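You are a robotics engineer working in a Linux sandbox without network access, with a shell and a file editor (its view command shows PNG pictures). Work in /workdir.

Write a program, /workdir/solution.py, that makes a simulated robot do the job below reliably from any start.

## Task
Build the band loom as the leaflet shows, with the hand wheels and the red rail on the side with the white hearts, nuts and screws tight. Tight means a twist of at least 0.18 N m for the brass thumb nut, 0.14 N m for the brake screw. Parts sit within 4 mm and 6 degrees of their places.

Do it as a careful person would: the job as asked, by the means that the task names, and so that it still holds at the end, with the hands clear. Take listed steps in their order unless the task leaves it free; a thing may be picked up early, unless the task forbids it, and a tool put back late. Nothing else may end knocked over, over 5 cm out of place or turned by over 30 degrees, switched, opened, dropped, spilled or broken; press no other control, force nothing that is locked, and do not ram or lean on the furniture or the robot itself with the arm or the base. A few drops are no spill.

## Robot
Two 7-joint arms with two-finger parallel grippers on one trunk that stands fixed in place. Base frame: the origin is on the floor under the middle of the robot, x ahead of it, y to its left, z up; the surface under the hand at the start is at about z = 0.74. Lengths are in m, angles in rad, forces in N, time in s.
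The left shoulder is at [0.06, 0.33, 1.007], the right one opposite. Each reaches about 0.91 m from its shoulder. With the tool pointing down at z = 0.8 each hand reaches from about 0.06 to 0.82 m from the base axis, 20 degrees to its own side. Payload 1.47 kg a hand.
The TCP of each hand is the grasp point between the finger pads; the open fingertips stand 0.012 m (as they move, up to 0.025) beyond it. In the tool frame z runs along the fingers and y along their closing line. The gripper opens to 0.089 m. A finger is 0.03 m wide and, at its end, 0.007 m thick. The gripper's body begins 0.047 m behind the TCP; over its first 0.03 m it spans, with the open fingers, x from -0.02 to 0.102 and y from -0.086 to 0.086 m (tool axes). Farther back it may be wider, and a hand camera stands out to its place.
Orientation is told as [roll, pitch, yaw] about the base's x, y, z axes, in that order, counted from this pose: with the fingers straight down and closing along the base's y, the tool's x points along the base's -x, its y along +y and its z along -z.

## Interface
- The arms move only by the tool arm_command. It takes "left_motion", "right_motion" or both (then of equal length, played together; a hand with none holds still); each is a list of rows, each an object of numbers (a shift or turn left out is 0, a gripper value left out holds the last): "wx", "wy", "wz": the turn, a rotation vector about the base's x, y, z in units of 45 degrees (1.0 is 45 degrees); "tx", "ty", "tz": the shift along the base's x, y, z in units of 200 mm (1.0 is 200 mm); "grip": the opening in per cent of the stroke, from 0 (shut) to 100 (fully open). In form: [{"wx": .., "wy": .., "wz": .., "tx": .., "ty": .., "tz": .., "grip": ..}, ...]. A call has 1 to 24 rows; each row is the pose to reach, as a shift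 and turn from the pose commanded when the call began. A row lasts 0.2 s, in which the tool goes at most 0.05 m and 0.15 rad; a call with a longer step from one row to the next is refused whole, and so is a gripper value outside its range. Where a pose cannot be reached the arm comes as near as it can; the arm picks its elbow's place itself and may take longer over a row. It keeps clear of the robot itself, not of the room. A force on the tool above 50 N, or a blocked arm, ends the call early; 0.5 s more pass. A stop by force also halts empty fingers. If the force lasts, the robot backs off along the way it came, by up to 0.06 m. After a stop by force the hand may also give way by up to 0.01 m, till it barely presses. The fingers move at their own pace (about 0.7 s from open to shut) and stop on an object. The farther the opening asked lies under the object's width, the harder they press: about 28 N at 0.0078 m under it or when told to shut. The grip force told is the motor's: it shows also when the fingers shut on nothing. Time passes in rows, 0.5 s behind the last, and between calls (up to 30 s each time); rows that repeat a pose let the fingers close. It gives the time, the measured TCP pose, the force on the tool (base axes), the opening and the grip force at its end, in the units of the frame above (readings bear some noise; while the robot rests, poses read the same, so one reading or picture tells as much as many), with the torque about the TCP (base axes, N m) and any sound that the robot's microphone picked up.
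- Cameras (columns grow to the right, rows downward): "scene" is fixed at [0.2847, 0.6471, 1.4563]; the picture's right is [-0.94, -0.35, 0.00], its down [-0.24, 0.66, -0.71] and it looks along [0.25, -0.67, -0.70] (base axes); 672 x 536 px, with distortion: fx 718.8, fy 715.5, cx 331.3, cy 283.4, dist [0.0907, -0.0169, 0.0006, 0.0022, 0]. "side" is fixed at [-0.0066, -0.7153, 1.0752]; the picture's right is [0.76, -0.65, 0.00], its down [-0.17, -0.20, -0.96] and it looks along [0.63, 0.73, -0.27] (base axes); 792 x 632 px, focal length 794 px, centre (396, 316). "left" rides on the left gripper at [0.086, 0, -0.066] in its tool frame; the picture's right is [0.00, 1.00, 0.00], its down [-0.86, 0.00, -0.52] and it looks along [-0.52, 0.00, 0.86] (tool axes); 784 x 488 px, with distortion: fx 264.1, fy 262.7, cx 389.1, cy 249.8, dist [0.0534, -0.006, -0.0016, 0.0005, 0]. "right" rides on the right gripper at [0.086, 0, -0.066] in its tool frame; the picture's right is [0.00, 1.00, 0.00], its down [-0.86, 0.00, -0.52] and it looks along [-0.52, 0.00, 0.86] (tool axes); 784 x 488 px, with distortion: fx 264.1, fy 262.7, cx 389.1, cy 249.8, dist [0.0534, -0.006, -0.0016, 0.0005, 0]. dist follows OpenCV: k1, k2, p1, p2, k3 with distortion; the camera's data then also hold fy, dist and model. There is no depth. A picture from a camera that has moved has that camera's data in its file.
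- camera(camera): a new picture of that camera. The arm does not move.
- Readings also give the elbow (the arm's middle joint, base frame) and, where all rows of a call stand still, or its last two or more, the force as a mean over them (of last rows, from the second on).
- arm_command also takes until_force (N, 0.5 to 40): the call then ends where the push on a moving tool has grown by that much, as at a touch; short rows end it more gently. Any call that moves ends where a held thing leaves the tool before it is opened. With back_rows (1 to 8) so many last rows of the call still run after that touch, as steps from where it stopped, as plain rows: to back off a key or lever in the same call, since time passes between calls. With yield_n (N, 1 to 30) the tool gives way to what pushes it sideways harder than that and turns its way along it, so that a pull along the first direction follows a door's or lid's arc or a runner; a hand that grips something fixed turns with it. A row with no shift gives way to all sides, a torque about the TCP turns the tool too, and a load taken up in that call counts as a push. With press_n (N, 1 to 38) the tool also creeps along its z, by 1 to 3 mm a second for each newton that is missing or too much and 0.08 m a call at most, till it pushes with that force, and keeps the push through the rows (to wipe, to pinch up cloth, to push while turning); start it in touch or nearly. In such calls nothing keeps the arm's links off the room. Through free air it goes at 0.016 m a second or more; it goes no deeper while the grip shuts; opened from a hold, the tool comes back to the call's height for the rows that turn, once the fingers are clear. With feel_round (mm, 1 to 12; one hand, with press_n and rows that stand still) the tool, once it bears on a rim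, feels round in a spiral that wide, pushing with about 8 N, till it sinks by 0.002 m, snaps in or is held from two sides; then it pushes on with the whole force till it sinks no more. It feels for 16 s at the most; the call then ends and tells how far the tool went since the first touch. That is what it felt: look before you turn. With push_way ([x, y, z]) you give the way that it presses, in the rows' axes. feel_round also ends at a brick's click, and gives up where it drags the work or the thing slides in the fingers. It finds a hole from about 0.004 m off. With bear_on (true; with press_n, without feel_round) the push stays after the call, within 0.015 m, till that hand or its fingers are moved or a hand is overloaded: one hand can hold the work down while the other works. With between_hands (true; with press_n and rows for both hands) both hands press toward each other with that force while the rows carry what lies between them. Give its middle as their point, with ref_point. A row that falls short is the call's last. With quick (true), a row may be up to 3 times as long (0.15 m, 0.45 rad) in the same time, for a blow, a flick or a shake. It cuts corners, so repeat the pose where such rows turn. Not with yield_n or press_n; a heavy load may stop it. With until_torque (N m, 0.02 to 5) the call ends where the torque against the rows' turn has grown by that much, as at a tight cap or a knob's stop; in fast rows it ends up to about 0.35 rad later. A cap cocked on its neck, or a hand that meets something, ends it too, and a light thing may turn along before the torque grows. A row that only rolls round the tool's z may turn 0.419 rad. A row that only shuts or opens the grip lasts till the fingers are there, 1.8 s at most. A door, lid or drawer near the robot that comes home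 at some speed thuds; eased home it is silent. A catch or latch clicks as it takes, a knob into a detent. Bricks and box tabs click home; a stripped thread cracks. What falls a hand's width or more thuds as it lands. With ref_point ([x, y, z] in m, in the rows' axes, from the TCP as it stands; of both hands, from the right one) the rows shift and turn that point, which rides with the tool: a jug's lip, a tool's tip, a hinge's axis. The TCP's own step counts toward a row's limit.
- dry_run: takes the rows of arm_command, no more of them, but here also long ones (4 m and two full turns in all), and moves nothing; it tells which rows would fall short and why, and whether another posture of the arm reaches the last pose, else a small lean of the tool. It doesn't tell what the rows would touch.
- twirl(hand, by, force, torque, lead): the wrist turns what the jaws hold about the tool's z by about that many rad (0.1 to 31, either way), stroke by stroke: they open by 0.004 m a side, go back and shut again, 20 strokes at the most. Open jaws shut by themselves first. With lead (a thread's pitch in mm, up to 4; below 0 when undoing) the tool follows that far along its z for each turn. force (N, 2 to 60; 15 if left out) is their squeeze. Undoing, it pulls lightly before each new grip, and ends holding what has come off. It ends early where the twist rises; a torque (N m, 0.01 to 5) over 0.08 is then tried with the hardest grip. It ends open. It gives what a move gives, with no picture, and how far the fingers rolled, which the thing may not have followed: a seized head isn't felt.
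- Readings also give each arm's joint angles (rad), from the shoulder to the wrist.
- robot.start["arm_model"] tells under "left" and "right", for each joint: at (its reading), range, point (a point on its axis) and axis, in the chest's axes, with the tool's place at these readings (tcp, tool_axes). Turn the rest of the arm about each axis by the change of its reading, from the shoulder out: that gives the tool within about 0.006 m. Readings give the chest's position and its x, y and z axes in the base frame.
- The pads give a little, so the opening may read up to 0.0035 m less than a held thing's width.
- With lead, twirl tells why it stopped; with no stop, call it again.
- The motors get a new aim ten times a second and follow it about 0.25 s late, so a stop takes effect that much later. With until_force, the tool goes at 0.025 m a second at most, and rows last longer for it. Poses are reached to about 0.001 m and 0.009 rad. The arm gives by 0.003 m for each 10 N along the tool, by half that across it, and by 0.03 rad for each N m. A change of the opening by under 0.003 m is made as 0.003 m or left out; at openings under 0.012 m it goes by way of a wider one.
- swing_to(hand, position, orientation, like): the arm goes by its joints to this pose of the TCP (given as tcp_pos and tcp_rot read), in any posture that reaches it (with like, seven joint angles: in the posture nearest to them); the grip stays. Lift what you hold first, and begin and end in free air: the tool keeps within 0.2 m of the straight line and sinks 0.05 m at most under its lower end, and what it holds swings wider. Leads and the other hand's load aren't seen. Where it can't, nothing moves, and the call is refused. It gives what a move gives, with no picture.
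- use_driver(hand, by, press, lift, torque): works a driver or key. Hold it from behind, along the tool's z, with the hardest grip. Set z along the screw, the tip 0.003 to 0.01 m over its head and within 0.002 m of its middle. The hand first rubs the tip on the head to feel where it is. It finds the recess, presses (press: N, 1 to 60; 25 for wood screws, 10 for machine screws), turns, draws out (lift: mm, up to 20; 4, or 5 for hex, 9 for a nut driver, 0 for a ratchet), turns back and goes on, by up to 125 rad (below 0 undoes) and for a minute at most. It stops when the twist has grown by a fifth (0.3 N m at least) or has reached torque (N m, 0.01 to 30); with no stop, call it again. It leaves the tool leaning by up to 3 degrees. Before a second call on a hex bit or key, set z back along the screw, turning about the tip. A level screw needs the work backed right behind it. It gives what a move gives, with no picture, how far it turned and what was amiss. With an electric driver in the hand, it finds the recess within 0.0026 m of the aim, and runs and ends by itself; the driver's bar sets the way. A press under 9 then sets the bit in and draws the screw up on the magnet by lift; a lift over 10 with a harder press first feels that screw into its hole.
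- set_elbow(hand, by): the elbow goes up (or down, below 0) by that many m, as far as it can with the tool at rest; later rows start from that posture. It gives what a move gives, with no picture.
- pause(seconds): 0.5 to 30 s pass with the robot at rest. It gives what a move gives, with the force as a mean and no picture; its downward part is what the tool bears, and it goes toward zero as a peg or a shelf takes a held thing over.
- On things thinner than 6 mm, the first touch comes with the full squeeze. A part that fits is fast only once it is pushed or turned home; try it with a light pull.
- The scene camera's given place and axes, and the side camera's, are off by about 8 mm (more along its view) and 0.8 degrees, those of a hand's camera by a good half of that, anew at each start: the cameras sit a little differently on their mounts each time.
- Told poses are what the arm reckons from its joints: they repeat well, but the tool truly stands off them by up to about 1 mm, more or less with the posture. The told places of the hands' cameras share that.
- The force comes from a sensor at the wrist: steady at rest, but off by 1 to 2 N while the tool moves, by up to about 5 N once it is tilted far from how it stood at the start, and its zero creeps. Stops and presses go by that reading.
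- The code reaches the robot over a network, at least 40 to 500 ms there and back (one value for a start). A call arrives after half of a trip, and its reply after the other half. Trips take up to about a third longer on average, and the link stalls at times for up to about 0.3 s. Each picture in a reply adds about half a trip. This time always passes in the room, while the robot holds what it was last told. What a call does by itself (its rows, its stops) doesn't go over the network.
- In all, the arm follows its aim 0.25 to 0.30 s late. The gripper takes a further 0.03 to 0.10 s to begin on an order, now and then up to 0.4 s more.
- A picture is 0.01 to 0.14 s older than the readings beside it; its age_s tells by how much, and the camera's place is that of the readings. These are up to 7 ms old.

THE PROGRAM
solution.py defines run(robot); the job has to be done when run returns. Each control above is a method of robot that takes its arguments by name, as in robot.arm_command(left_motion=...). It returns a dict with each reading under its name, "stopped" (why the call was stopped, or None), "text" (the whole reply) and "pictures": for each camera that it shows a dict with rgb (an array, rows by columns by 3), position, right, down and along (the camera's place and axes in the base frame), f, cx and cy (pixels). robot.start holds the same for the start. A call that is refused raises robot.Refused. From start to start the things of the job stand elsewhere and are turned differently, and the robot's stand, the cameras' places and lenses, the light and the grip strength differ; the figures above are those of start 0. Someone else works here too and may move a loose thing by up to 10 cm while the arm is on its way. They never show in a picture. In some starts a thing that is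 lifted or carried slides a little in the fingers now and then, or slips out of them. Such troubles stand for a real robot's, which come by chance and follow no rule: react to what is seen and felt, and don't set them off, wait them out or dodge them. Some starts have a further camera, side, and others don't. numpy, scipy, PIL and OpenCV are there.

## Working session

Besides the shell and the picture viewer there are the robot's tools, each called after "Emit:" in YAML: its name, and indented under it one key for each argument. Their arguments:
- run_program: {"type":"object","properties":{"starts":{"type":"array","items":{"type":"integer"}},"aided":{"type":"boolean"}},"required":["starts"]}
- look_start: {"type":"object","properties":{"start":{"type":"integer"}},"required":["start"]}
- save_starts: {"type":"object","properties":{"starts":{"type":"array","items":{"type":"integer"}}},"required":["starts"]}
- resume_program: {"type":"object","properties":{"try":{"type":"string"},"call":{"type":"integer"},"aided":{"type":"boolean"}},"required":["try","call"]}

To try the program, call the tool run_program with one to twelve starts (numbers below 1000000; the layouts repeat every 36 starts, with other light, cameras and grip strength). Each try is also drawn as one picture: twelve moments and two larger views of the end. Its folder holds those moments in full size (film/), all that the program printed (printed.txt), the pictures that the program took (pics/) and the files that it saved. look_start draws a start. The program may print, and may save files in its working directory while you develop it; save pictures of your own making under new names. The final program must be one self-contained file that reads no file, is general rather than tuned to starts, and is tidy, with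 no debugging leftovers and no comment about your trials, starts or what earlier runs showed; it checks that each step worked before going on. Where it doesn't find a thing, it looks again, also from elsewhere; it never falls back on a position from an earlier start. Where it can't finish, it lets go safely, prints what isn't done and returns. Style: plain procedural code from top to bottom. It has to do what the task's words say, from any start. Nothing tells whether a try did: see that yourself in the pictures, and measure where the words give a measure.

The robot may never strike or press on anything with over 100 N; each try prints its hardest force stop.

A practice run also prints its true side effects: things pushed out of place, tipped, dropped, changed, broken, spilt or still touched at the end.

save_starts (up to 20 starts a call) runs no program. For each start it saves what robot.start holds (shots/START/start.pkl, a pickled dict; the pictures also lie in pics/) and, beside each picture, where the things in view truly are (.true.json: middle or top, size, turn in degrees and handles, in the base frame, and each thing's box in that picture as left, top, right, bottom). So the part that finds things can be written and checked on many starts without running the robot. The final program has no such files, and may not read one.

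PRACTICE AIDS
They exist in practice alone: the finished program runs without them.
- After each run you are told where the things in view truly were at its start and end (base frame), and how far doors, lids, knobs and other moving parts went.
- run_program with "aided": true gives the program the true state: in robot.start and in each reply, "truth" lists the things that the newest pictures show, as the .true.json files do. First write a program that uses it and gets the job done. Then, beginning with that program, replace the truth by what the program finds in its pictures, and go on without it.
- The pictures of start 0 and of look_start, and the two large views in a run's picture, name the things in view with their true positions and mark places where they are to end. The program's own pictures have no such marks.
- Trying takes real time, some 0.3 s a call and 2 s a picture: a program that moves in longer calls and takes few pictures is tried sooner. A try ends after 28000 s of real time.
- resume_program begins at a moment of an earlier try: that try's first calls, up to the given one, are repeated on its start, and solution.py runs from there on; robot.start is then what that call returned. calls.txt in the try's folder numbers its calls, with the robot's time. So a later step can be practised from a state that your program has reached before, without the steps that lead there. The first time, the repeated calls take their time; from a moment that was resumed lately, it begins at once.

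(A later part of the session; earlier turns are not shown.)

```bash
cd /workdir; ls; wc -l src/*.py dev/*.py; cat src/a_head.py
```

```text
dev
pics
runs
shots
solution.py
src
start0
   153 src/a_head.py
   173 src/b_model.py
   220 src/c_arm.py
   168 src/d_see.py
   296 src/e_find.py
   139 src/f_survey.py
   158 src/g_plan.py
   306 src/h_handle.py
   103 src/i_task.py
    34 dev/c1.py
    15 dev/col.py
    29 dev/dims.py
     9 dev/ed.py
    32 dev/ev.py
     9 dev/ev2.py
    77 dev/ex.py
    58 dev/lib.py
     4 dev/m1.py
    17 dev/m2.py
     9 dev/m3.py
     6 dev/m4.py
    11 dev/m5.py
    12 dev/m6.py
    79 dev/meas.py
    13 dev/mem.py
    18 dev/p1.py
    20 dev/p2.py
    13 dev/r1.py
    42 dev/rec.py
     9 dev/t1.py
    30 dev/t10.py
    23 dev/t11.py
    19 dev/t2.py
    24 dev/t3.py
    22 dev/t4.py
    13 dev/t5.py
    18 dev/t6.py
    15 dev/t7.py
    11 dev/t8.py
    12 dev/t9.py
     7 dev/truth.py
     7 dev/v1.py
    13 dev/v2.py
    15 dev/v3.py
    10 dev/v4.py
    10 dev/v5.py
    10 dev/v6.py
    12 dev/viz.py
     3 dev/whole.py
  2506 total
"""Builds the band loom of the leaflet with two arms and their hand cameras.

Every thing is a small solid model.  The models are found in the pictures by their colours and edges,
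and the same models serve to plan grips and paths that touch nothing.  Poses are 4 x 4 matrices.
"""
import itertools

import cv2
import numpy as np
from scipy.spatial.transform import Rotation

MM = 0.001
X, Y, Z = np.eye(3)
HANDS = ("left", "right")
TABLE_Z, MAT_Z, BASE_Z, CRUISE_Z = 0.740, 0.748, 0.7712, 0.822
FULL_GAP, PLAY, APPROACH, HOVER = 0.089, 0.014, 0.055, 0.012
PITCH, THREAD = 0.001, 0.006
SURE, LIKELY = 0.55, 0.42
TOOL_AT_ZERO = np.diag([-1.0, 1.0, -1.0])
CAMERA_AT = np.array([0.0865, 0.0, -0.0657])
CAMERA_AXES = np.array([[0.0, -0.8559, -0.5171], [1.0, 0.0, 0.0], [0.0, -0.5171, 0.8559]])

# Solids in mm: boxes (x0, x1, y0, y1, z0, z1) and drums along z (radius, z0, z1, x, y).
# Marks on their faces: rings (radius, z, x, y) and pits (x0, x1, y0, y1, z).
# rests: the thing's own directions that may point up as it lies.  flip: a half turn about this axis changes nothing.
RAIL_BOXES = [(-127.7, 127.7, -9, 9, -2.7, 9), (-115.5, -104.5, -9, 9, -9, -2.7), (104.5, 115.5, -9, 9, -9, -2.7)]
RAIL_RINGS = [(3.7, 9, 0, 0), (3.7, -2.7, 0, 0)]
BEAM_DRUMS = [(19.8, -90.5, -82, 0, 0), (6, -82, 79, 0, 0), (15, -56, 56, 0, 0)]
SHAPES = {
    "base": dict(
        colour="blue", rests=[Z], flip=Z, boxes=[(-90, 90, -150, 150, -23, 0)],
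        drums=[(3, 0, 90, -68, 0), (3, 0, 90, 68, 0)],
        pits=[(x - 9.4, x + 9.4, y - 16.4, y + 16.4, 0) for x in (-68, 68) for y in (-110, 110)]
        + [(x - 18.4, x + 18.4, -16.4, 16.4, 0) for x in (-59, 59)]),
    "mat": dict(colour="green", rests=[Z], flip=Z, boxes=[(-180, 180, -425, 425, -8, 0)]),
    "leaflet": dict(colour="white", rests=[0.866 * Z - 0.5 * X], boxes=[(-1, 1, -210.5, 210.5, -12, 290)]),
    "cradle": dict(colour="wood", rests=[Z], flip=Z, boxes=[(x - 9, x + 9, *rest) for x in (-68, 68) for rest in (
        (-16, 16, -18, -2), (-16, -6.3, -2, 17.7), (6.3, 16, -2, 17.7))]),
    "heddle stand": dict(colour="wood", rests=[Z], flip=Z, boxes=[(-14, 14, -58, 58, -9, 10)]),
    "screw block": dict(colour="wood", rests=[Z], flip=Z, boxes=[(-50, 50, -15, 15, -12, 12)],
                        rings=[(3.8, 12, -30, 0), (3.8, 12, 30, 0)]),
    "notched post": dict(colour="wood", rests=[Z, -Z, X, Y], flip=Z, boxes=[
        (-16, 16, -9, 9, -34, 14), (-16, -6.6, -9, 9, 14, 34), (6.6, 16, -9, 9, 14, 34)]),
    "grooved post": dict(colour="wood", rests=[Z, X, Y, -Y], flip=Y, rings=[(4, -34, 0, 9), (4, 34, 0, 9)], boxes=[
        (-16, 16, -10, 18, -34, 34), (-16, -3.7, -18, -10, -34, 34), (3.7, 16, -18, -10, -34, 34)]),
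    "warp beam": dict(colour="striped", rests=[X], drums=BEAM_DRUMS + [(20, -44, 44, 0, 0)],
                      rings=[(20, z, 0, 0) for z in range(-28, 29, 8)]),
    "cloth beam": dict(colour="cream", rests=[X], drums=BEAM_DRUMS + [(15.4, -44, 44, 0, 0)]),
    "red rail": dict(colour="red", rests=[Z, -Z, Y], flip=Z, boxes=RAIL_BOXES,
                     rings=RAIL_RINGS + [(2.8, z, x, 0) for x in (-110, 110) for z in (-9, 9)]),
    "blue rail": dict(colour="blue", rests=[Z, -Z, Y], flip=Z, boxes=RAIL_BOXES, rings=RAIL_RINGS),
    "washer": dict(colour="brown", rests=[Z, X], flip=X, drums=[(11.6, -3.8, 3.8, 0, 0)],
                   rings=[(3.7, -3.8, 0, 0), (3.7, 3.8, 0, 0)]),
    "nut": dict(colour="brass", rests=[Z, -Z, X], drums=[(13, -3, 7, 0, 0), (7, -7, -3, 0, 0)],
                rings=[(3.3, -7, 0, 0), (3.3, 7, 0, 0)]),
    "screw": dict(colour="black", rests=[X, -Z, 0.914 * X + 0.407 * Z],
                  drums=[(12.8, 6, 15.3, 0, 0), (2.9, -16, 6, 0, 0)]),
    "heddle": dict(colour="orange", rests=[Z, X], flip=Z,
                   boxes=[(-2.8, 2.8, -48, 48, -45, 29), (-5.8, 5.8, -33, 33, 29, 44.5)]),
}

# Grips in mm: the closing axis, the width there, the points to grip and how far the fingertips may reach past them.
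POST_POINTS = [(0, 0, -21), (0, 0, 0), (0, 0, 21)]
RAIL_GRIPS = [(Y, 18, [(0, 0, 3), (-45, 0, 3), (45, 0, 3)], (8, 3.5, 0, -4)), (Z, 11.7, [(0, 0, 3.15)], (6, 0, -4))]
GRIPS = {
    "notched post": [(Y, 18, POST_POINTS, (11, 3, -5)), (X, 32, POST_POINTS, (11, 3, -5))],
    "grooved post": [(X, 32, POST_POINTS, (11, 3)), (Y, 36, POST_POINTS, (11, 3))],
    "warp beam": [(Y, 40, [(0, 0, -8)], (12, 7))],
    "cloth beam": [(Y, 30.8, [(0, 0, -8)], (12, 7))],
    "red rail": RAIL_GRIPS,
    "blue rail": RAIL_GRIPS,
    "washer": [(Y, 23.2, [(0, 0, 0)], (8, 2, 0.5, -1.5, -3.5)), (Z, 7.6, [(0, 0, 0)], (6, 0))],
    "nut": [(Y, 26, [(0, 0, 2)], (6, 3.5, 1.5, -1, -3)), (Z, 14, [(0, 0, 0)], (7, 0))],
    "screw": [(Y, 25.6, [(0, 0, 11)], (8, 5, 3, 1.5, 0)), (Z, 9.6, [(0, 0, 10.8)], (6, 0, -5.5, -8)),
              (Y, 5.8, [(0, 0, -2), (0, 0, -8), (0, 0, -13)], (5, 2))],
    "heddle": [(X, 11.6, [(0, 0, 37)], (6,)), (Y, 66, [(0, 0, 37)], (6, 2, -2, -7))],
}

HOLDERS = {"warp beam": "cradle", "cloth beam": "cradle", "heddle": "heddle stand"}

# Hue in degrees, saturation and brightness as shares of the most, each from and to.
COLOURS = {
    "blue": (190, 245, 0.2, 1, 0.08, 1), "green": (95, 180, 0.12, 1, 0.08, 1), "red": (-25, 16, 0.3, 1, 0.12, 1),
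    "wood": (18, 62, 0.15, 0.85, 0.15, 1), "orange": (14, 45, 0.35, 1, 0.12, 1), "brown": (0, 33, 0.15, 0.9, 0.12, 1),
    "brass": (30, 85, 0.18, 1, 0.12, 1), "cream": (15, 75, 0.03, 0.75, 0.2, 1), "black": (0, 360, 0, 0.6, 0, 0.4),
    "white": (0, 360, 0, 0.3, 0.4, 1), "striped": (180, 430, 0, 1, 0.15, 1),
}

S = {}


class Trouble(Exception):
    """A step did not go as planned."""


class Blocked(Trouble):
    """The hand can't get to a pose."""


# ---------------------------------------------------------------- poses

def turn(axis, degrees):
    """Rotation matrices about an axis, for one angle or many."""
    return Rotation.from_rotvec(np.multiply.outer(np.radians(degrees), axis)).as_matrix()


def rotvec(R):
    return Rotation.from_matrix(R).as_rotvec()


def pose(p=(0, 0, 0), R=np.eye(3)):
    p, R = np.asarray(p, float), np.asarray(R, float)
    T = np.zeros(np.broadcast_shapes(p.shape[:-1], R.shape[:-2]) + (4, 4))
    T[..., :3, :3], T[..., :3, 3], T[..., 3, 3] = R, p, 1
    return T


def inverse(T):
    R = np.swapaxes(T[..., :3, :3], -1, -2)
    return pose(-np.einsum("...ij,...j->...i", R, T[..., :3, 3]), R)


def shifted(T, shift):
    return pose(T[..., :3, 3] + shift, T[..., :3, :3])


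def nudged(T, step):
    """The pose shifted by step[:3] and turned about its own origin by step[3:], in base axes."""
    return pose(T[:3, 3] + step[:3], Rotation.from_rotvec(step[3:]).as_matrix() @ T[:3, :3])


def step_between(A, B):
    return np.r_[B[:3, 3] - A[:3, 3], rotvec(B[:3, :3] @ A[:3, :3].T)]


def apply(T, points):
    return np.asarray(points) @ T[:3, :3].T + T[:3, 3]


def length(v):
    return np.sqrt(np.einsum("...i,...i", v, v))


def unit(v):
    return v / np.maximum(length(v), 1e-9)[..., None]


def turn_onto(a, b):
    """The shortest turn that takes one direction to another."""
    axis = np.cross(a, b)
    if length(axis) < 1e-6:
        axis = np.cross(a, np.eye(3)[np.argmin(np.abs(a))])
    return turn(unit(axis), np.degrees(np.arccos(np.clip(unit(a) @ unit(b), -1, 1))))
```

```bash
cd /workdir; cat src/b_model.py src/c_arm.py
```

```text
# ---------------------------------------------------------------- solid models

def inside(model, points):
    """Which points lie in the model's solids."""
    p = points[:, None]
    hit = ((p > model["boxes"][:, 0]) & (p < model["boxes"][:, 1])).all(2).any(1)
    r, z0, z1, x, y = model["drums"].T
    return hit | ((np.hypot(p[..., 0] - x, p[..., 1] - y) < r) & (p[..., 2] > z0) & (p[..., 2] < z1)).any(1)


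def blocked(model, points, eye, margin):
    """Which sight lines from the points to the eye pass through the model, grown by the margin."""
    p, d = points[:, None], (eye - points)[:, None] + 1e-9
    a, b = (model["boxes"][:, 0] - margin - p) / d, (model["boxes"][:, 1] + margin - p) / d
    hit = (np.maximum(np.minimum(a, b).max(2), 0) < np.minimum(np.maximum(a, b).min(2), 1)).any(1)
    if len(model["drums"]):
        r, z0, z1, x, y = model["drums"].T
        px, py, flat = p[..., 0] - x, p[..., 1] - y, d[..., 0] ** 2 + d[..., 1] ** 2
        middle = -(px * d[..., 0] + py * d[..., 1]) / flat
        half = np.sqrt(np.maximum(middle ** 2 - (px * px + py * py - (r + margin) ** 2) / flat, 0))
        a, b = (z0 - margin - p[..., 2]) / d[..., 2], (z1 + margin - p[..., 2]) / d[..., 2]
        enter = np.maximum(np.maximum(np.minimum(a, b), middle - half), 0)
        hit |= (enter < np.minimum(np.minimum(np.maximum(a, b), middle + half), 1)).any(1)
    return hit


def line_samples(a, b, spacing):
    """Rows of point and tangent along a line."""
    n = max(int(round(length(b - a) / spacing)), 1)
    return np.c_[a + (b - a) * (np.arange(n)[:, None] + 0.5) / n, np.tile(unit(b - a), (n, 1))]


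def ring_samples(r, z, x, y, spacing):
    n = max(int(2 * np.pi * r / spacing), 10)
    a = np.arange(n) * 2 * np.pi / n
    return np.c_[x + r * np.cos(a), y + r * np.sin(a), np.full(n, z), -np.sin(a), np.cos(a), np.zeros(n)]


def solid(boxes=(), drums=()):
    """Boxes and drums in mm as a model, with a box round each drum for the clearance tests."""
    boxes = np.array(boxes, float).reshape(-1, 3, 2).transpose(0, 2, 1) * MM
    drums = np.array(drums, float).reshape(-1, 5) * MM
    hulls = np.array(list(boxes) + [[[x - r, y - r, z0], [x + r, y + r, z1]] for r, z0, z1, x, y in drums])
    return dict(boxes=boxes, drums=drums, hulls=hulls)


def make_model(shape):
    """The solids of a shape, points on its edges and points in its body."""
    model = solid(shape.get("boxes", ()), shape.get("drums", ()))
    low, high = model["hulls"][:, 0].min(0), model["hulls"][:, 1].max(0)
    size = length(high - low)
    spacing = np.clip(size / 22, 2.5 * MM, 7 * MM)
    edges = [ring_samples(r, z, x, y, spacing) for r, z0, z1, x, y in model["drums"] for z in (z0, z1)]
    for box in model["boxes"]:
        for axis, i, j in itertools.product(range(3), (0, 1), (0, 1)):
            ends = np.tile(box[np.roll([0, i, j], axis), range(3)], (2, 1))
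            ends[:, axis] = box[:, axis]
            edges.append(line_samples(*ends, spacing))
    edges = np.vstack(edges)
    level = np.abs(edges[:, 5:]) < 0.5
    u = np.where(level, Z, X)
    v = np.cross(edges[:, 3:], u)
    filled = sum(inside(model, edges[:, :3] + 0.2 * MM * (a * u + b * v)) for a in (-1, 1) for b in (-1, 1))
    edges = [edges[filled % 2 == 1]]
    edges += [ring_samples(*np.array(ring) * MM, spacing) for ring in shape.get("rings", ())]
    for x0, x1, y0, y1, z in shape.get("pits", ()):
        corners = np.array([(x0, y0, z), (x1, y0, z), (x1, y1, z), (x0, y1, z)]) * MM
        edges += [line_samples(corners[k - 1], corners[k], 4 * MM) for k in range(4)]
    body = low + (high - low) * np.random.default_rng(0).uniform(0.06, 0.94, (600, 3))
    flips = np.array([np.eye(3)] + ([turn(shape["flip"], 180)] if "flip" in shape else []))
    return dict(model, edges=np.vstack(edges), body=body[inside(model, body)][:60], size=size, spacing=spacing,
                low=low, high=high, radius=length(np.maximum(-low, high)), round=not len(model["boxes"]), flips=flips,
                colour=shape["colour"], rests=np.array(shape.get("rests", [Z])))


def angles_to(model, R, others):
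    """The angles in degrees from an orientation to others, not counting turns that change nothing."""
    between = np.swapaxes(others @ model["flips"][:, None], -1, -2) @ R
    cosine = between[..., 2, 2] if model["round"] else (np.trace(between, axis1=-2, axis2=-1) - 1) / 2
    return np.degrees(np.arccos(np.clip(cosine.max(0), -1, 1)))


def distinct(model, R, degrees):
    """The numbers of the orientations that differ from all earlier ones."""
    left, kept = np.arange(len(R)), []
    while len(left):
        kept.append(left[0])
        left = left[angles_to(model, R[left[0]], R[left]) > degrees]
    return kept


def visible_edges(model, eye):
    """The edge and outline points that show from an eye given in the model's frame."""
    edges = [model["edges"]]
    for r, z0, z1, x, y in model["drums"]:
        away = np.hypot(eye[0] - x, eye[1] - y)
        if away > 1.5 * r:
            for a in np.arctan2(eye[1] - y, eye[0] - x) + np.array([-1, 1]) * np.arccos(r / away):
                foot = np.array([x + r * np.cos(a), y + r * np.sin(a), z0])
                edges.append(line_samples(foot, foot + Z * (z1 - z0), model["spacing"]))
    edges = np.vstack(edges)
    return edges[~blocked(model, edges[:, :3], eye, -0.1 * MM)]


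def outline_table(model):
    """For 12 x 24 viewing directions, 36 of the edge points that show."""
    if "table" not in model:
        ways = [turn(Z, 15 * j - 172.5) @ turn(Y, 15 * i + 7.5) @ Z for i in range(12) for j in range(24)]
        rows = [visible_edges(model, (0.3 + model["size"]) * way) for way in ways]
        model["table"] = np.array([e[np.linspace(0, len(e) - 1, 36).astype(int)] for e in rows], np.float32)
    return model["table"]


def lowest(model, R):
    """How far the model reaches below its origin, for one orientation or many."""
    up = R[..., 2, :][..., None, :]
    middle, half = model["boxes"].mean(1), np.diff(model["boxes"], axis=1)[:, 0] / 2
    r, z0, z1, x, y = model["drums"].T
    boxes = (np.abs(up) * half - up * middle).sum(-1)
    drums = (r * np.hypot(up[..., 0], up[..., 1]) - np.minimum(up[..., 2] * z0, up[..., 2] * z1)
             - up[..., 0] * x - up[..., 1] * y)
    return np.concatenate([boxes, drums], -1).max(-1)


def tip_reach(gap):
    """How far the fingertips stand beyond the TCP at an opening."""
    return np.sqrt(0.055 ** 2 - (0.0355 - (FULL_GAP - gap) / 2) ** 2) - 0.030


def finger_boxes(gap):
    """The fingers (four boxes) and their links in the tool frame, in mm."""
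    g, e = gap / 2 / MM, tip_reach(gap) / MM
    side = [(15, g, g + 7, e - 12, e), (16, g, g + 16, e - 42, e - 9), (15, g, g + 28, e - 60, e - 40),
            (13, 20, g + 52, -90, e - 56)]
    return [(-x, x, *sorted((s * y0, s * y1)), z0, z1) for x, y0, y1, z0, z1 in side for s in (-1, 1)]


def finger_model(gap):
    return solid(finger_boxes(gap))


def hand_model(gap):
    """Fingers, body, camera and wrist in the tool frame."""
    return solid(finger_boxes(gap) + [(-31, 31, -55, 55, -160, -47), (68, 112, -16, 16, -100, -52),
                                      (30, 80, -8, 8, -130, -80), (-58, -30, -17, 17, -123, -77),
                                      (-45, 45, -50, 50, -300, -150)])


def placed_boxes(model, T):
    """Frames and half sizes of a model's boxes at one pose or many."""
    frames = T[..., None, :, :] @ pose(model["hulls"].mean(1))
    return frames, np.broadcast_to(np.diff(model["hulls"], axis=1)[:, 0] / 2, frames.shape[:-2] + (3,))


def gaps(boxes, others, far=0.03):
    """The free distance from each of the boxes to the nearest of the others, up to far."""
    frames, halves = boxes[0].reshape(-1, 4, 4), boxes[1].reshape(-1, 3)
    result, middles, radii = np.full(len(frames), far), frames[:, :3, 3].copy(), length(halves)
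    for frame, half in zip(*others):
        t = (middles - frame[:3, 3]) @ frame[:3, :3]
        near = np.flatnonzero(length(np.maximum(np.abs(t) - half, 0)) - radii < result)
        if not len(near):
            continue
        axes = np.swapaxes(frames[near, :3, :3], 1, 2) @ frame[:3, :3]
        crossed = np.cross(axes[:, :, None], np.eye(3)).reshape(-1, 9, 3)
        ways = np.concatenate([axes, np.broadcast_to(np.eye(3), axes.shape), crossed], 1)
        apart = (np.abs(ways @ t[near, :, None]) - np.abs(ways @ np.swapaxes(axes, 1, 2)) @ halves[near, :, None]
                 )[..., 0] - np.abs(ways) @ half
        apart = np.where(length(ways) > 0.05, apart / np.maximum(length(ways), 0.05), -1)
        result[near] = np.minimum(result[near], apart.max(1))
    return result.reshape(boxes[0].shape[:-2])


# ---------------------------------------------------------------- the arms

def arm_poses(hand, joints):
    """Tool poses, joint places and joint axes for rows of joint angles."""
    arm = S["arms"][hand]
    R, t = np.tile(np.eye(3), (len(joints), 1, 1)), np.tile(S["chest"], (len(joints), 1))
    places, axes = [], []
    for axis, point, angle in zip(unit(np.array(arm["axis"])), np.array(arm["point"]), (joints - arm["at"]).T):
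        places.append(R @ point + t)
        axes.append(R @ axis)
        K = np.cross(np.eye(3), axis)
        R = R @ (np.eye(3) + np.sin(angle)[:, None, None] * K + (1 - np.cos(angle))[:, None, None] * K @ K)
        t = places[-1] - R @ point
    return pose(R @ arm["tcp"] + t, R @ np.array(arm["tool_axes"]).T), np.stack(places, 1), np.stack(axes, 1)


def shoulder(hand):
    return S["chest"] + S["arms"][hand]["point"][0]


def solve_arm(hand, T):
    """Elbow-up joint angles that come nearest to each tool pose, and by how much they miss it."""
    sense = np.sign(S["arms"][hand]["axis"][0][2])
    wrist = T[:, :3, 3] - 0.15 * T[:, :3, 2] - shoulder(hand)
    bearing = np.arctan2(wrist[:, 1], wrist[:, 0])
    joints = np.tile([0, 0.2, 0, 1.8, 0, 1.2, 0], (len(T), 1))
    joints[:, 0] = sense * bearing
    joints[:, 6] = sense * (bearing - np.arctan2(-T[:, 0, 1], T[:, 1, 1]) + np.pi)
    low, high = np.array([[-2.8, -1.2, 0, 0.64, -1.9, 0.25, -9], [2.8, 1.6, 0, 3.0, 1.9, 2.8, 9]])
    for _ in range(14):
        now, places, axes = arm_poses(hand, joints)
        error = np.c_[T[:, :3, 3] - now[:, :3, 3], 0.15 * np.cross(now[:, :3, :3], T[:, :3, :3], axis=1).sum(2)]
        J = np.concatenate([np.cross(axes, now[:, None, :3, 3] - places), 0.3 * axes], 2)
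        pull = (J @ error[..., None])[..., 0]
        J[((joints <= low) & (pull <= 0)) | ((joints >= high) & (pull >= 0))] = 0
        step = (J @ np.linalg.solve(np.swapaxes(J, 1, 2) @ J + 2e-4 * np.eye(6), error[..., None]))[..., 0]
        joints = np.clip(joints + step / np.maximum(np.abs(step).max(1, keepdims=True) / 0.5, 1), low, high)
    joints[:, 6] = (joints[:, 6] + np.pi) % (2 * np.pi) - np.pi
    return joints, length(error) + (np.einsum("nij,nij->n", now[:, :3, :3], T[:, :3, :3]) < 2)


def in_reach(hand, T):
    """Joint angles for tool poses, and which of them are reached with room to spare at the wrist."""
    joints, miss = solve_arm(hand, T)
    return joints, (miss < 1 * MM) & (np.abs(joints[:, 6]) < 2.75)


def forearm_boxes(hand, joints):
    places = arm_poses(hand, joints)[1]
    along = places[:, 4] - places[:, 3]
    side = unit(np.cross(Z, along) + 1e-6)
    frames = pose(places[:, 3] + along / 2, np.stack([unit(along), side, np.cross(unit(along), side)], 2))
    return frames, np.c_[length(along) / 2 + 0.06, np.tile([0.085, 0.065], (len(joints), 1))]


def obstacles(without=()):
    """The boxes of all known things and of the robot's columns."""
    parts = [placed_boxes(S["models"][t["kind"]], t["pose"]) for t in S["things"]
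             if t["kind"] != "mat" and t["pose"] is not None and not any(t is w for w in without)]
    parts += [placed_boxes(solid([(-75, 75, -75, 75, -270, 70)]), pose(shoulder(hand))) for hand in HANDS]
    return np.concatenate([p[0] for p in parts]), np.concatenate([p[1] for p in parts])


def floors():
    parts = [placed_boxes(solid([(-2000, 2000, -2000, 2000, -200, 0)]), pose(TABLE_Z * Z))]
    parts += [placed_boxes(S["models"]["mat"], t["pose"]) for t in every("mat")]
    return np.concatenate([p[0] for p in parts]), np.concatenate([p[1] for p in parts])


def hand_room(T, gap, around, far=0.03):
    """The least free room of the hand at tool poses; the fingers may come closer to things than its body."""
    boxes = placed_boxes(hand_model(gap), T)
    spare = np.where(np.arange(boxes[0].shape[-3]) < 4, 0, 3 * MM)
    to_floor = gaps(boxes, floors(), 0.008) - 2 * spare
    return np.minimum(gaps(boxes, around, far) - spare, np.where(to_floor > 1 * MM, 1, to_floor - 1 * MM)).min(-1)


def every(kind):
    return [t for t in S["things"] if t["kind"] == kind and t["pose"] is not None]


def joint_state(hand):
    """The told tool pose, and how it shifts and turns with each joint."""
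    reading = S["reading"]
    T = pose(reading[hand + "_tcp_pos"], Rotation.from_euler("xyz", reading[hand + "_tcp_rot"]).as_matrix() @ TOOL_AT_ZERO)
    _, places, axes = arm_poses(hand, np.array([reading[hand + "_joint angles"]]))
    return T, np.c_[np.cross(axes[0], T[:3, 3] - places[0]), axes[0]].T


def tool_pose(hand):
    told, levers = joint_state(hand)
    return nudged(told, levers @ S["zero"][hand])


def finger_gap(hand):
    return S["reading"][hand + "_finger_gap"]


def command(control, **arguments):
    """Calls one of the robot's controls and keeps its readings."""
    reply = getattr(S["robot"], control)(**arguments)
    if "left_tcp_pos" in reply:
        S["reading"] = reply
    return reply


def rows_from(start, poses):
    steps = [step_between(start, T) / np.repeat([0.2, np.pi / 4], 3) for T in poses]
    return [dict(zip(("tx", "ty", "tz", "wx", "wy", "wz"), map(float, step))) for step in steps]


def move(hand, goals, gap=None, pace=1.0, rest=0, **options):
    """Moves in straight lines through the goals; tells why the move was stopped, if it was."""
    path, last = [], tool_pose(hand)
    for goal in np.reshape(goals, (-1, 4, 4)):
        step = step_between(last, goal)
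        n = int(max(length(step[:3]) / 0.046, length(step[3:]) / 0.14) / pace) + 1
        path += [nudged(last, step * (k + 1) / n) for k in range(n)]
        last = goal
    path += [last] * rest
    for first in range(0, len(path), 20):
        start, some = tool_pose(hand), path[first:first + 20]
        if first:
            some.insert(0, path[first - 1])
        rows = rows_from(start, some)
        if gap is not None:
            rows = [dict(row, grip=float(np.clip(100 * gap / FULL_GAP, 0, 100))) for row in rows]
        stopped = command("arm_command", **{hand + "_motion": rows}, **options)["stopped"]
        held, miss = S["held"][hand], step_between(some[-1], tool_pose(hand))
        if held and finger_gap(hand) < held["width"] - 5 * MM:
            S["held"][hand], held["last"] = None, tool_pose(hand) @ held["in_hand"]
            raise Trouble(f"the {held['kind']} slipped out of the fingers")
        if stopped or length(miss[:3]) > 6 * MM or length(miss[3:]) > 0.04:
            return stopped or "fell short"
    return None


def grip(hand, gap):
    move(hand, tool_pose(hand), gap=gap)


def natural_joints(hand):
    """The arm's joint angles with the elbow up, at the pose it has."""
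    joints = solve_arm(hand, tool_pose(hand)[None])[0][0]
    joints[6] += 2 * np.pi * np.round((S["reading"][hand + "_joint angles"][6] - joints[6]) / (2 * np.pi))
    return joints


def swing(hand, T):
    """Goes to a pose in free air and takes up the elbow-up posture there."""
    command("swing_to", hand=hand, position=T[:3, 3].tolist(), like=solve_arm(hand, T[None])[0][0].tolist(),
            orientation=Rotation.from_matrix(T[:3, :3] @ TOOL_AT_ZERO).as_euler("xyz").tolist())


def free_path(hand, goal, gap):
    """The lowest free path to the goal: up, across by the joints, and down."""
    start, held = tool_pose(hand), S["held"][hand]
    around = obstacles()
    first, last = natural_joints(hand), solve_arm(hand, goal[None])[0][0]
    best, under = (-1, None), 0.03
    if held:
        ends = np.array([start, goal]) @ held["in_hand"]
        under = max(under, *([start[2, 3], goal[2, 3]] - ends[:, 2, 3] + lowest(S["models"][held["kind"]], ends[:, :3, :3])))
    heights = CRUISE_Z + under + np.array([0, 0.03, 0.06, 0.09, 0.12, 0.16, 0.2, 0.26])
    for height in [0] * int(length(goal[:2, 3] - start[:2, 3]) < 0.04) + list(heights):
        raised = np.array([shifted(T, Z * max(height - T[2, 3], 0)) for T in (start, goal)])
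        knots = [first, *solve_arm(hand, raised)[0], last]
        knots[1][6] += 2 * np.pi * np.round((first[6] - knots[1][6]) / (2 * np.pi))
        knots[2][6] += 2 * np.pi * np.round((last[6] - knots[2][6]) / (2 * np.pi))
        legs = [a + (b - a) * np.linspace(0, 1, int(np.abs(b - a).max() / 0.025) + 2)[1:, None]
                for a, b in zip(knots, knots[1:])]
        joints = np.vstack(legs)
        path = arm_poses(hand, joints)[0]
        room = np.minimum(hand_room(path, gap, around), gaps(forearm_boxes(hand, joints), around))
        room = np.minimum(room, gaps(placed_boxes(hand_model(gap), path), floors()).min(1))
        if held:
            boxes = placed_boxes(S["models"][held["kind"]], path @ held["in_hand"])
            room = np.minimum(room, np.minimum(gaps(boxes, around), gaps(boxes, floors())).min(1))
        from_ends = np.minimum(length(path[:, :2, 3] - start[:2, 3]), length(path[:, :2, 3] - goal[:2, 3]))
        need = np.clip(min(room[0], room[-1]) - 2 * MM + from_ends / 3, -1, 0.018)
        if (room - need).min() > best[0]:
            best = ((room - need).min(), path)
        if best[0] >= 0:
            break
    if best[0] < -8 * MM:
        raise Blocked("no free path")
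    kept = [start]
    for T, following in zip(best[1], best[1][1:]):
        step = step_between(kept[-1], following)
        bend = unit(T[:3, 3] - kept[-1][:3, 3]) @ unit(following[:3, 3] - T[:3, 3])
        if length(step[:3]) > 0.045 or length(step[3:]) > 0.135 or (bend < 0.8 and length(step[:3]) > 0.015):
            kept.append(T)
    return np.array(kept[1:] + [goal])


def park_pose(hand):
    side = np.sign(shoulder(hand)[1])
    return pose((0.33, side * 0.52, 1.06), turn(Z, 180 + side * 35) @ TOOL_AT_ZERO)


def travel(hand, goal, gap=None, rest=1):
    """Takes the hand to a pose through free air, with the other hand out of the way."""
    for other in HANDS:
        if other != hand and length(tool_pose(other)[:3, 3] - park_pose(other)[:3, 3]) > 0.02:
            cross(other, park_pose(other), None, 0)
    cross(hand, goal, gap, rest)


def cross(hand, goal, gap, rest):
    for _ in range(2):
        sag = arm_poses(hand, natural_joints(hand)[None])[1][0, 3, 2] - S["reading"][hand + "_elbow"][2]
        if sag > 0.04:
            command("set_elbow", hand=hand, by=float(sag))
        path = free_path(hand, goal, max(finger_gap(hand), gap or 0))
        stopped = move(hand, path, gap=gap, rest=rest)
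        if stopped != "fell short":
            break
    if stopped:
        raise (Blocked if stopped == "fell short" else Trouble)(f"the {hand} hand was stopped on its way: {stopped}")
```

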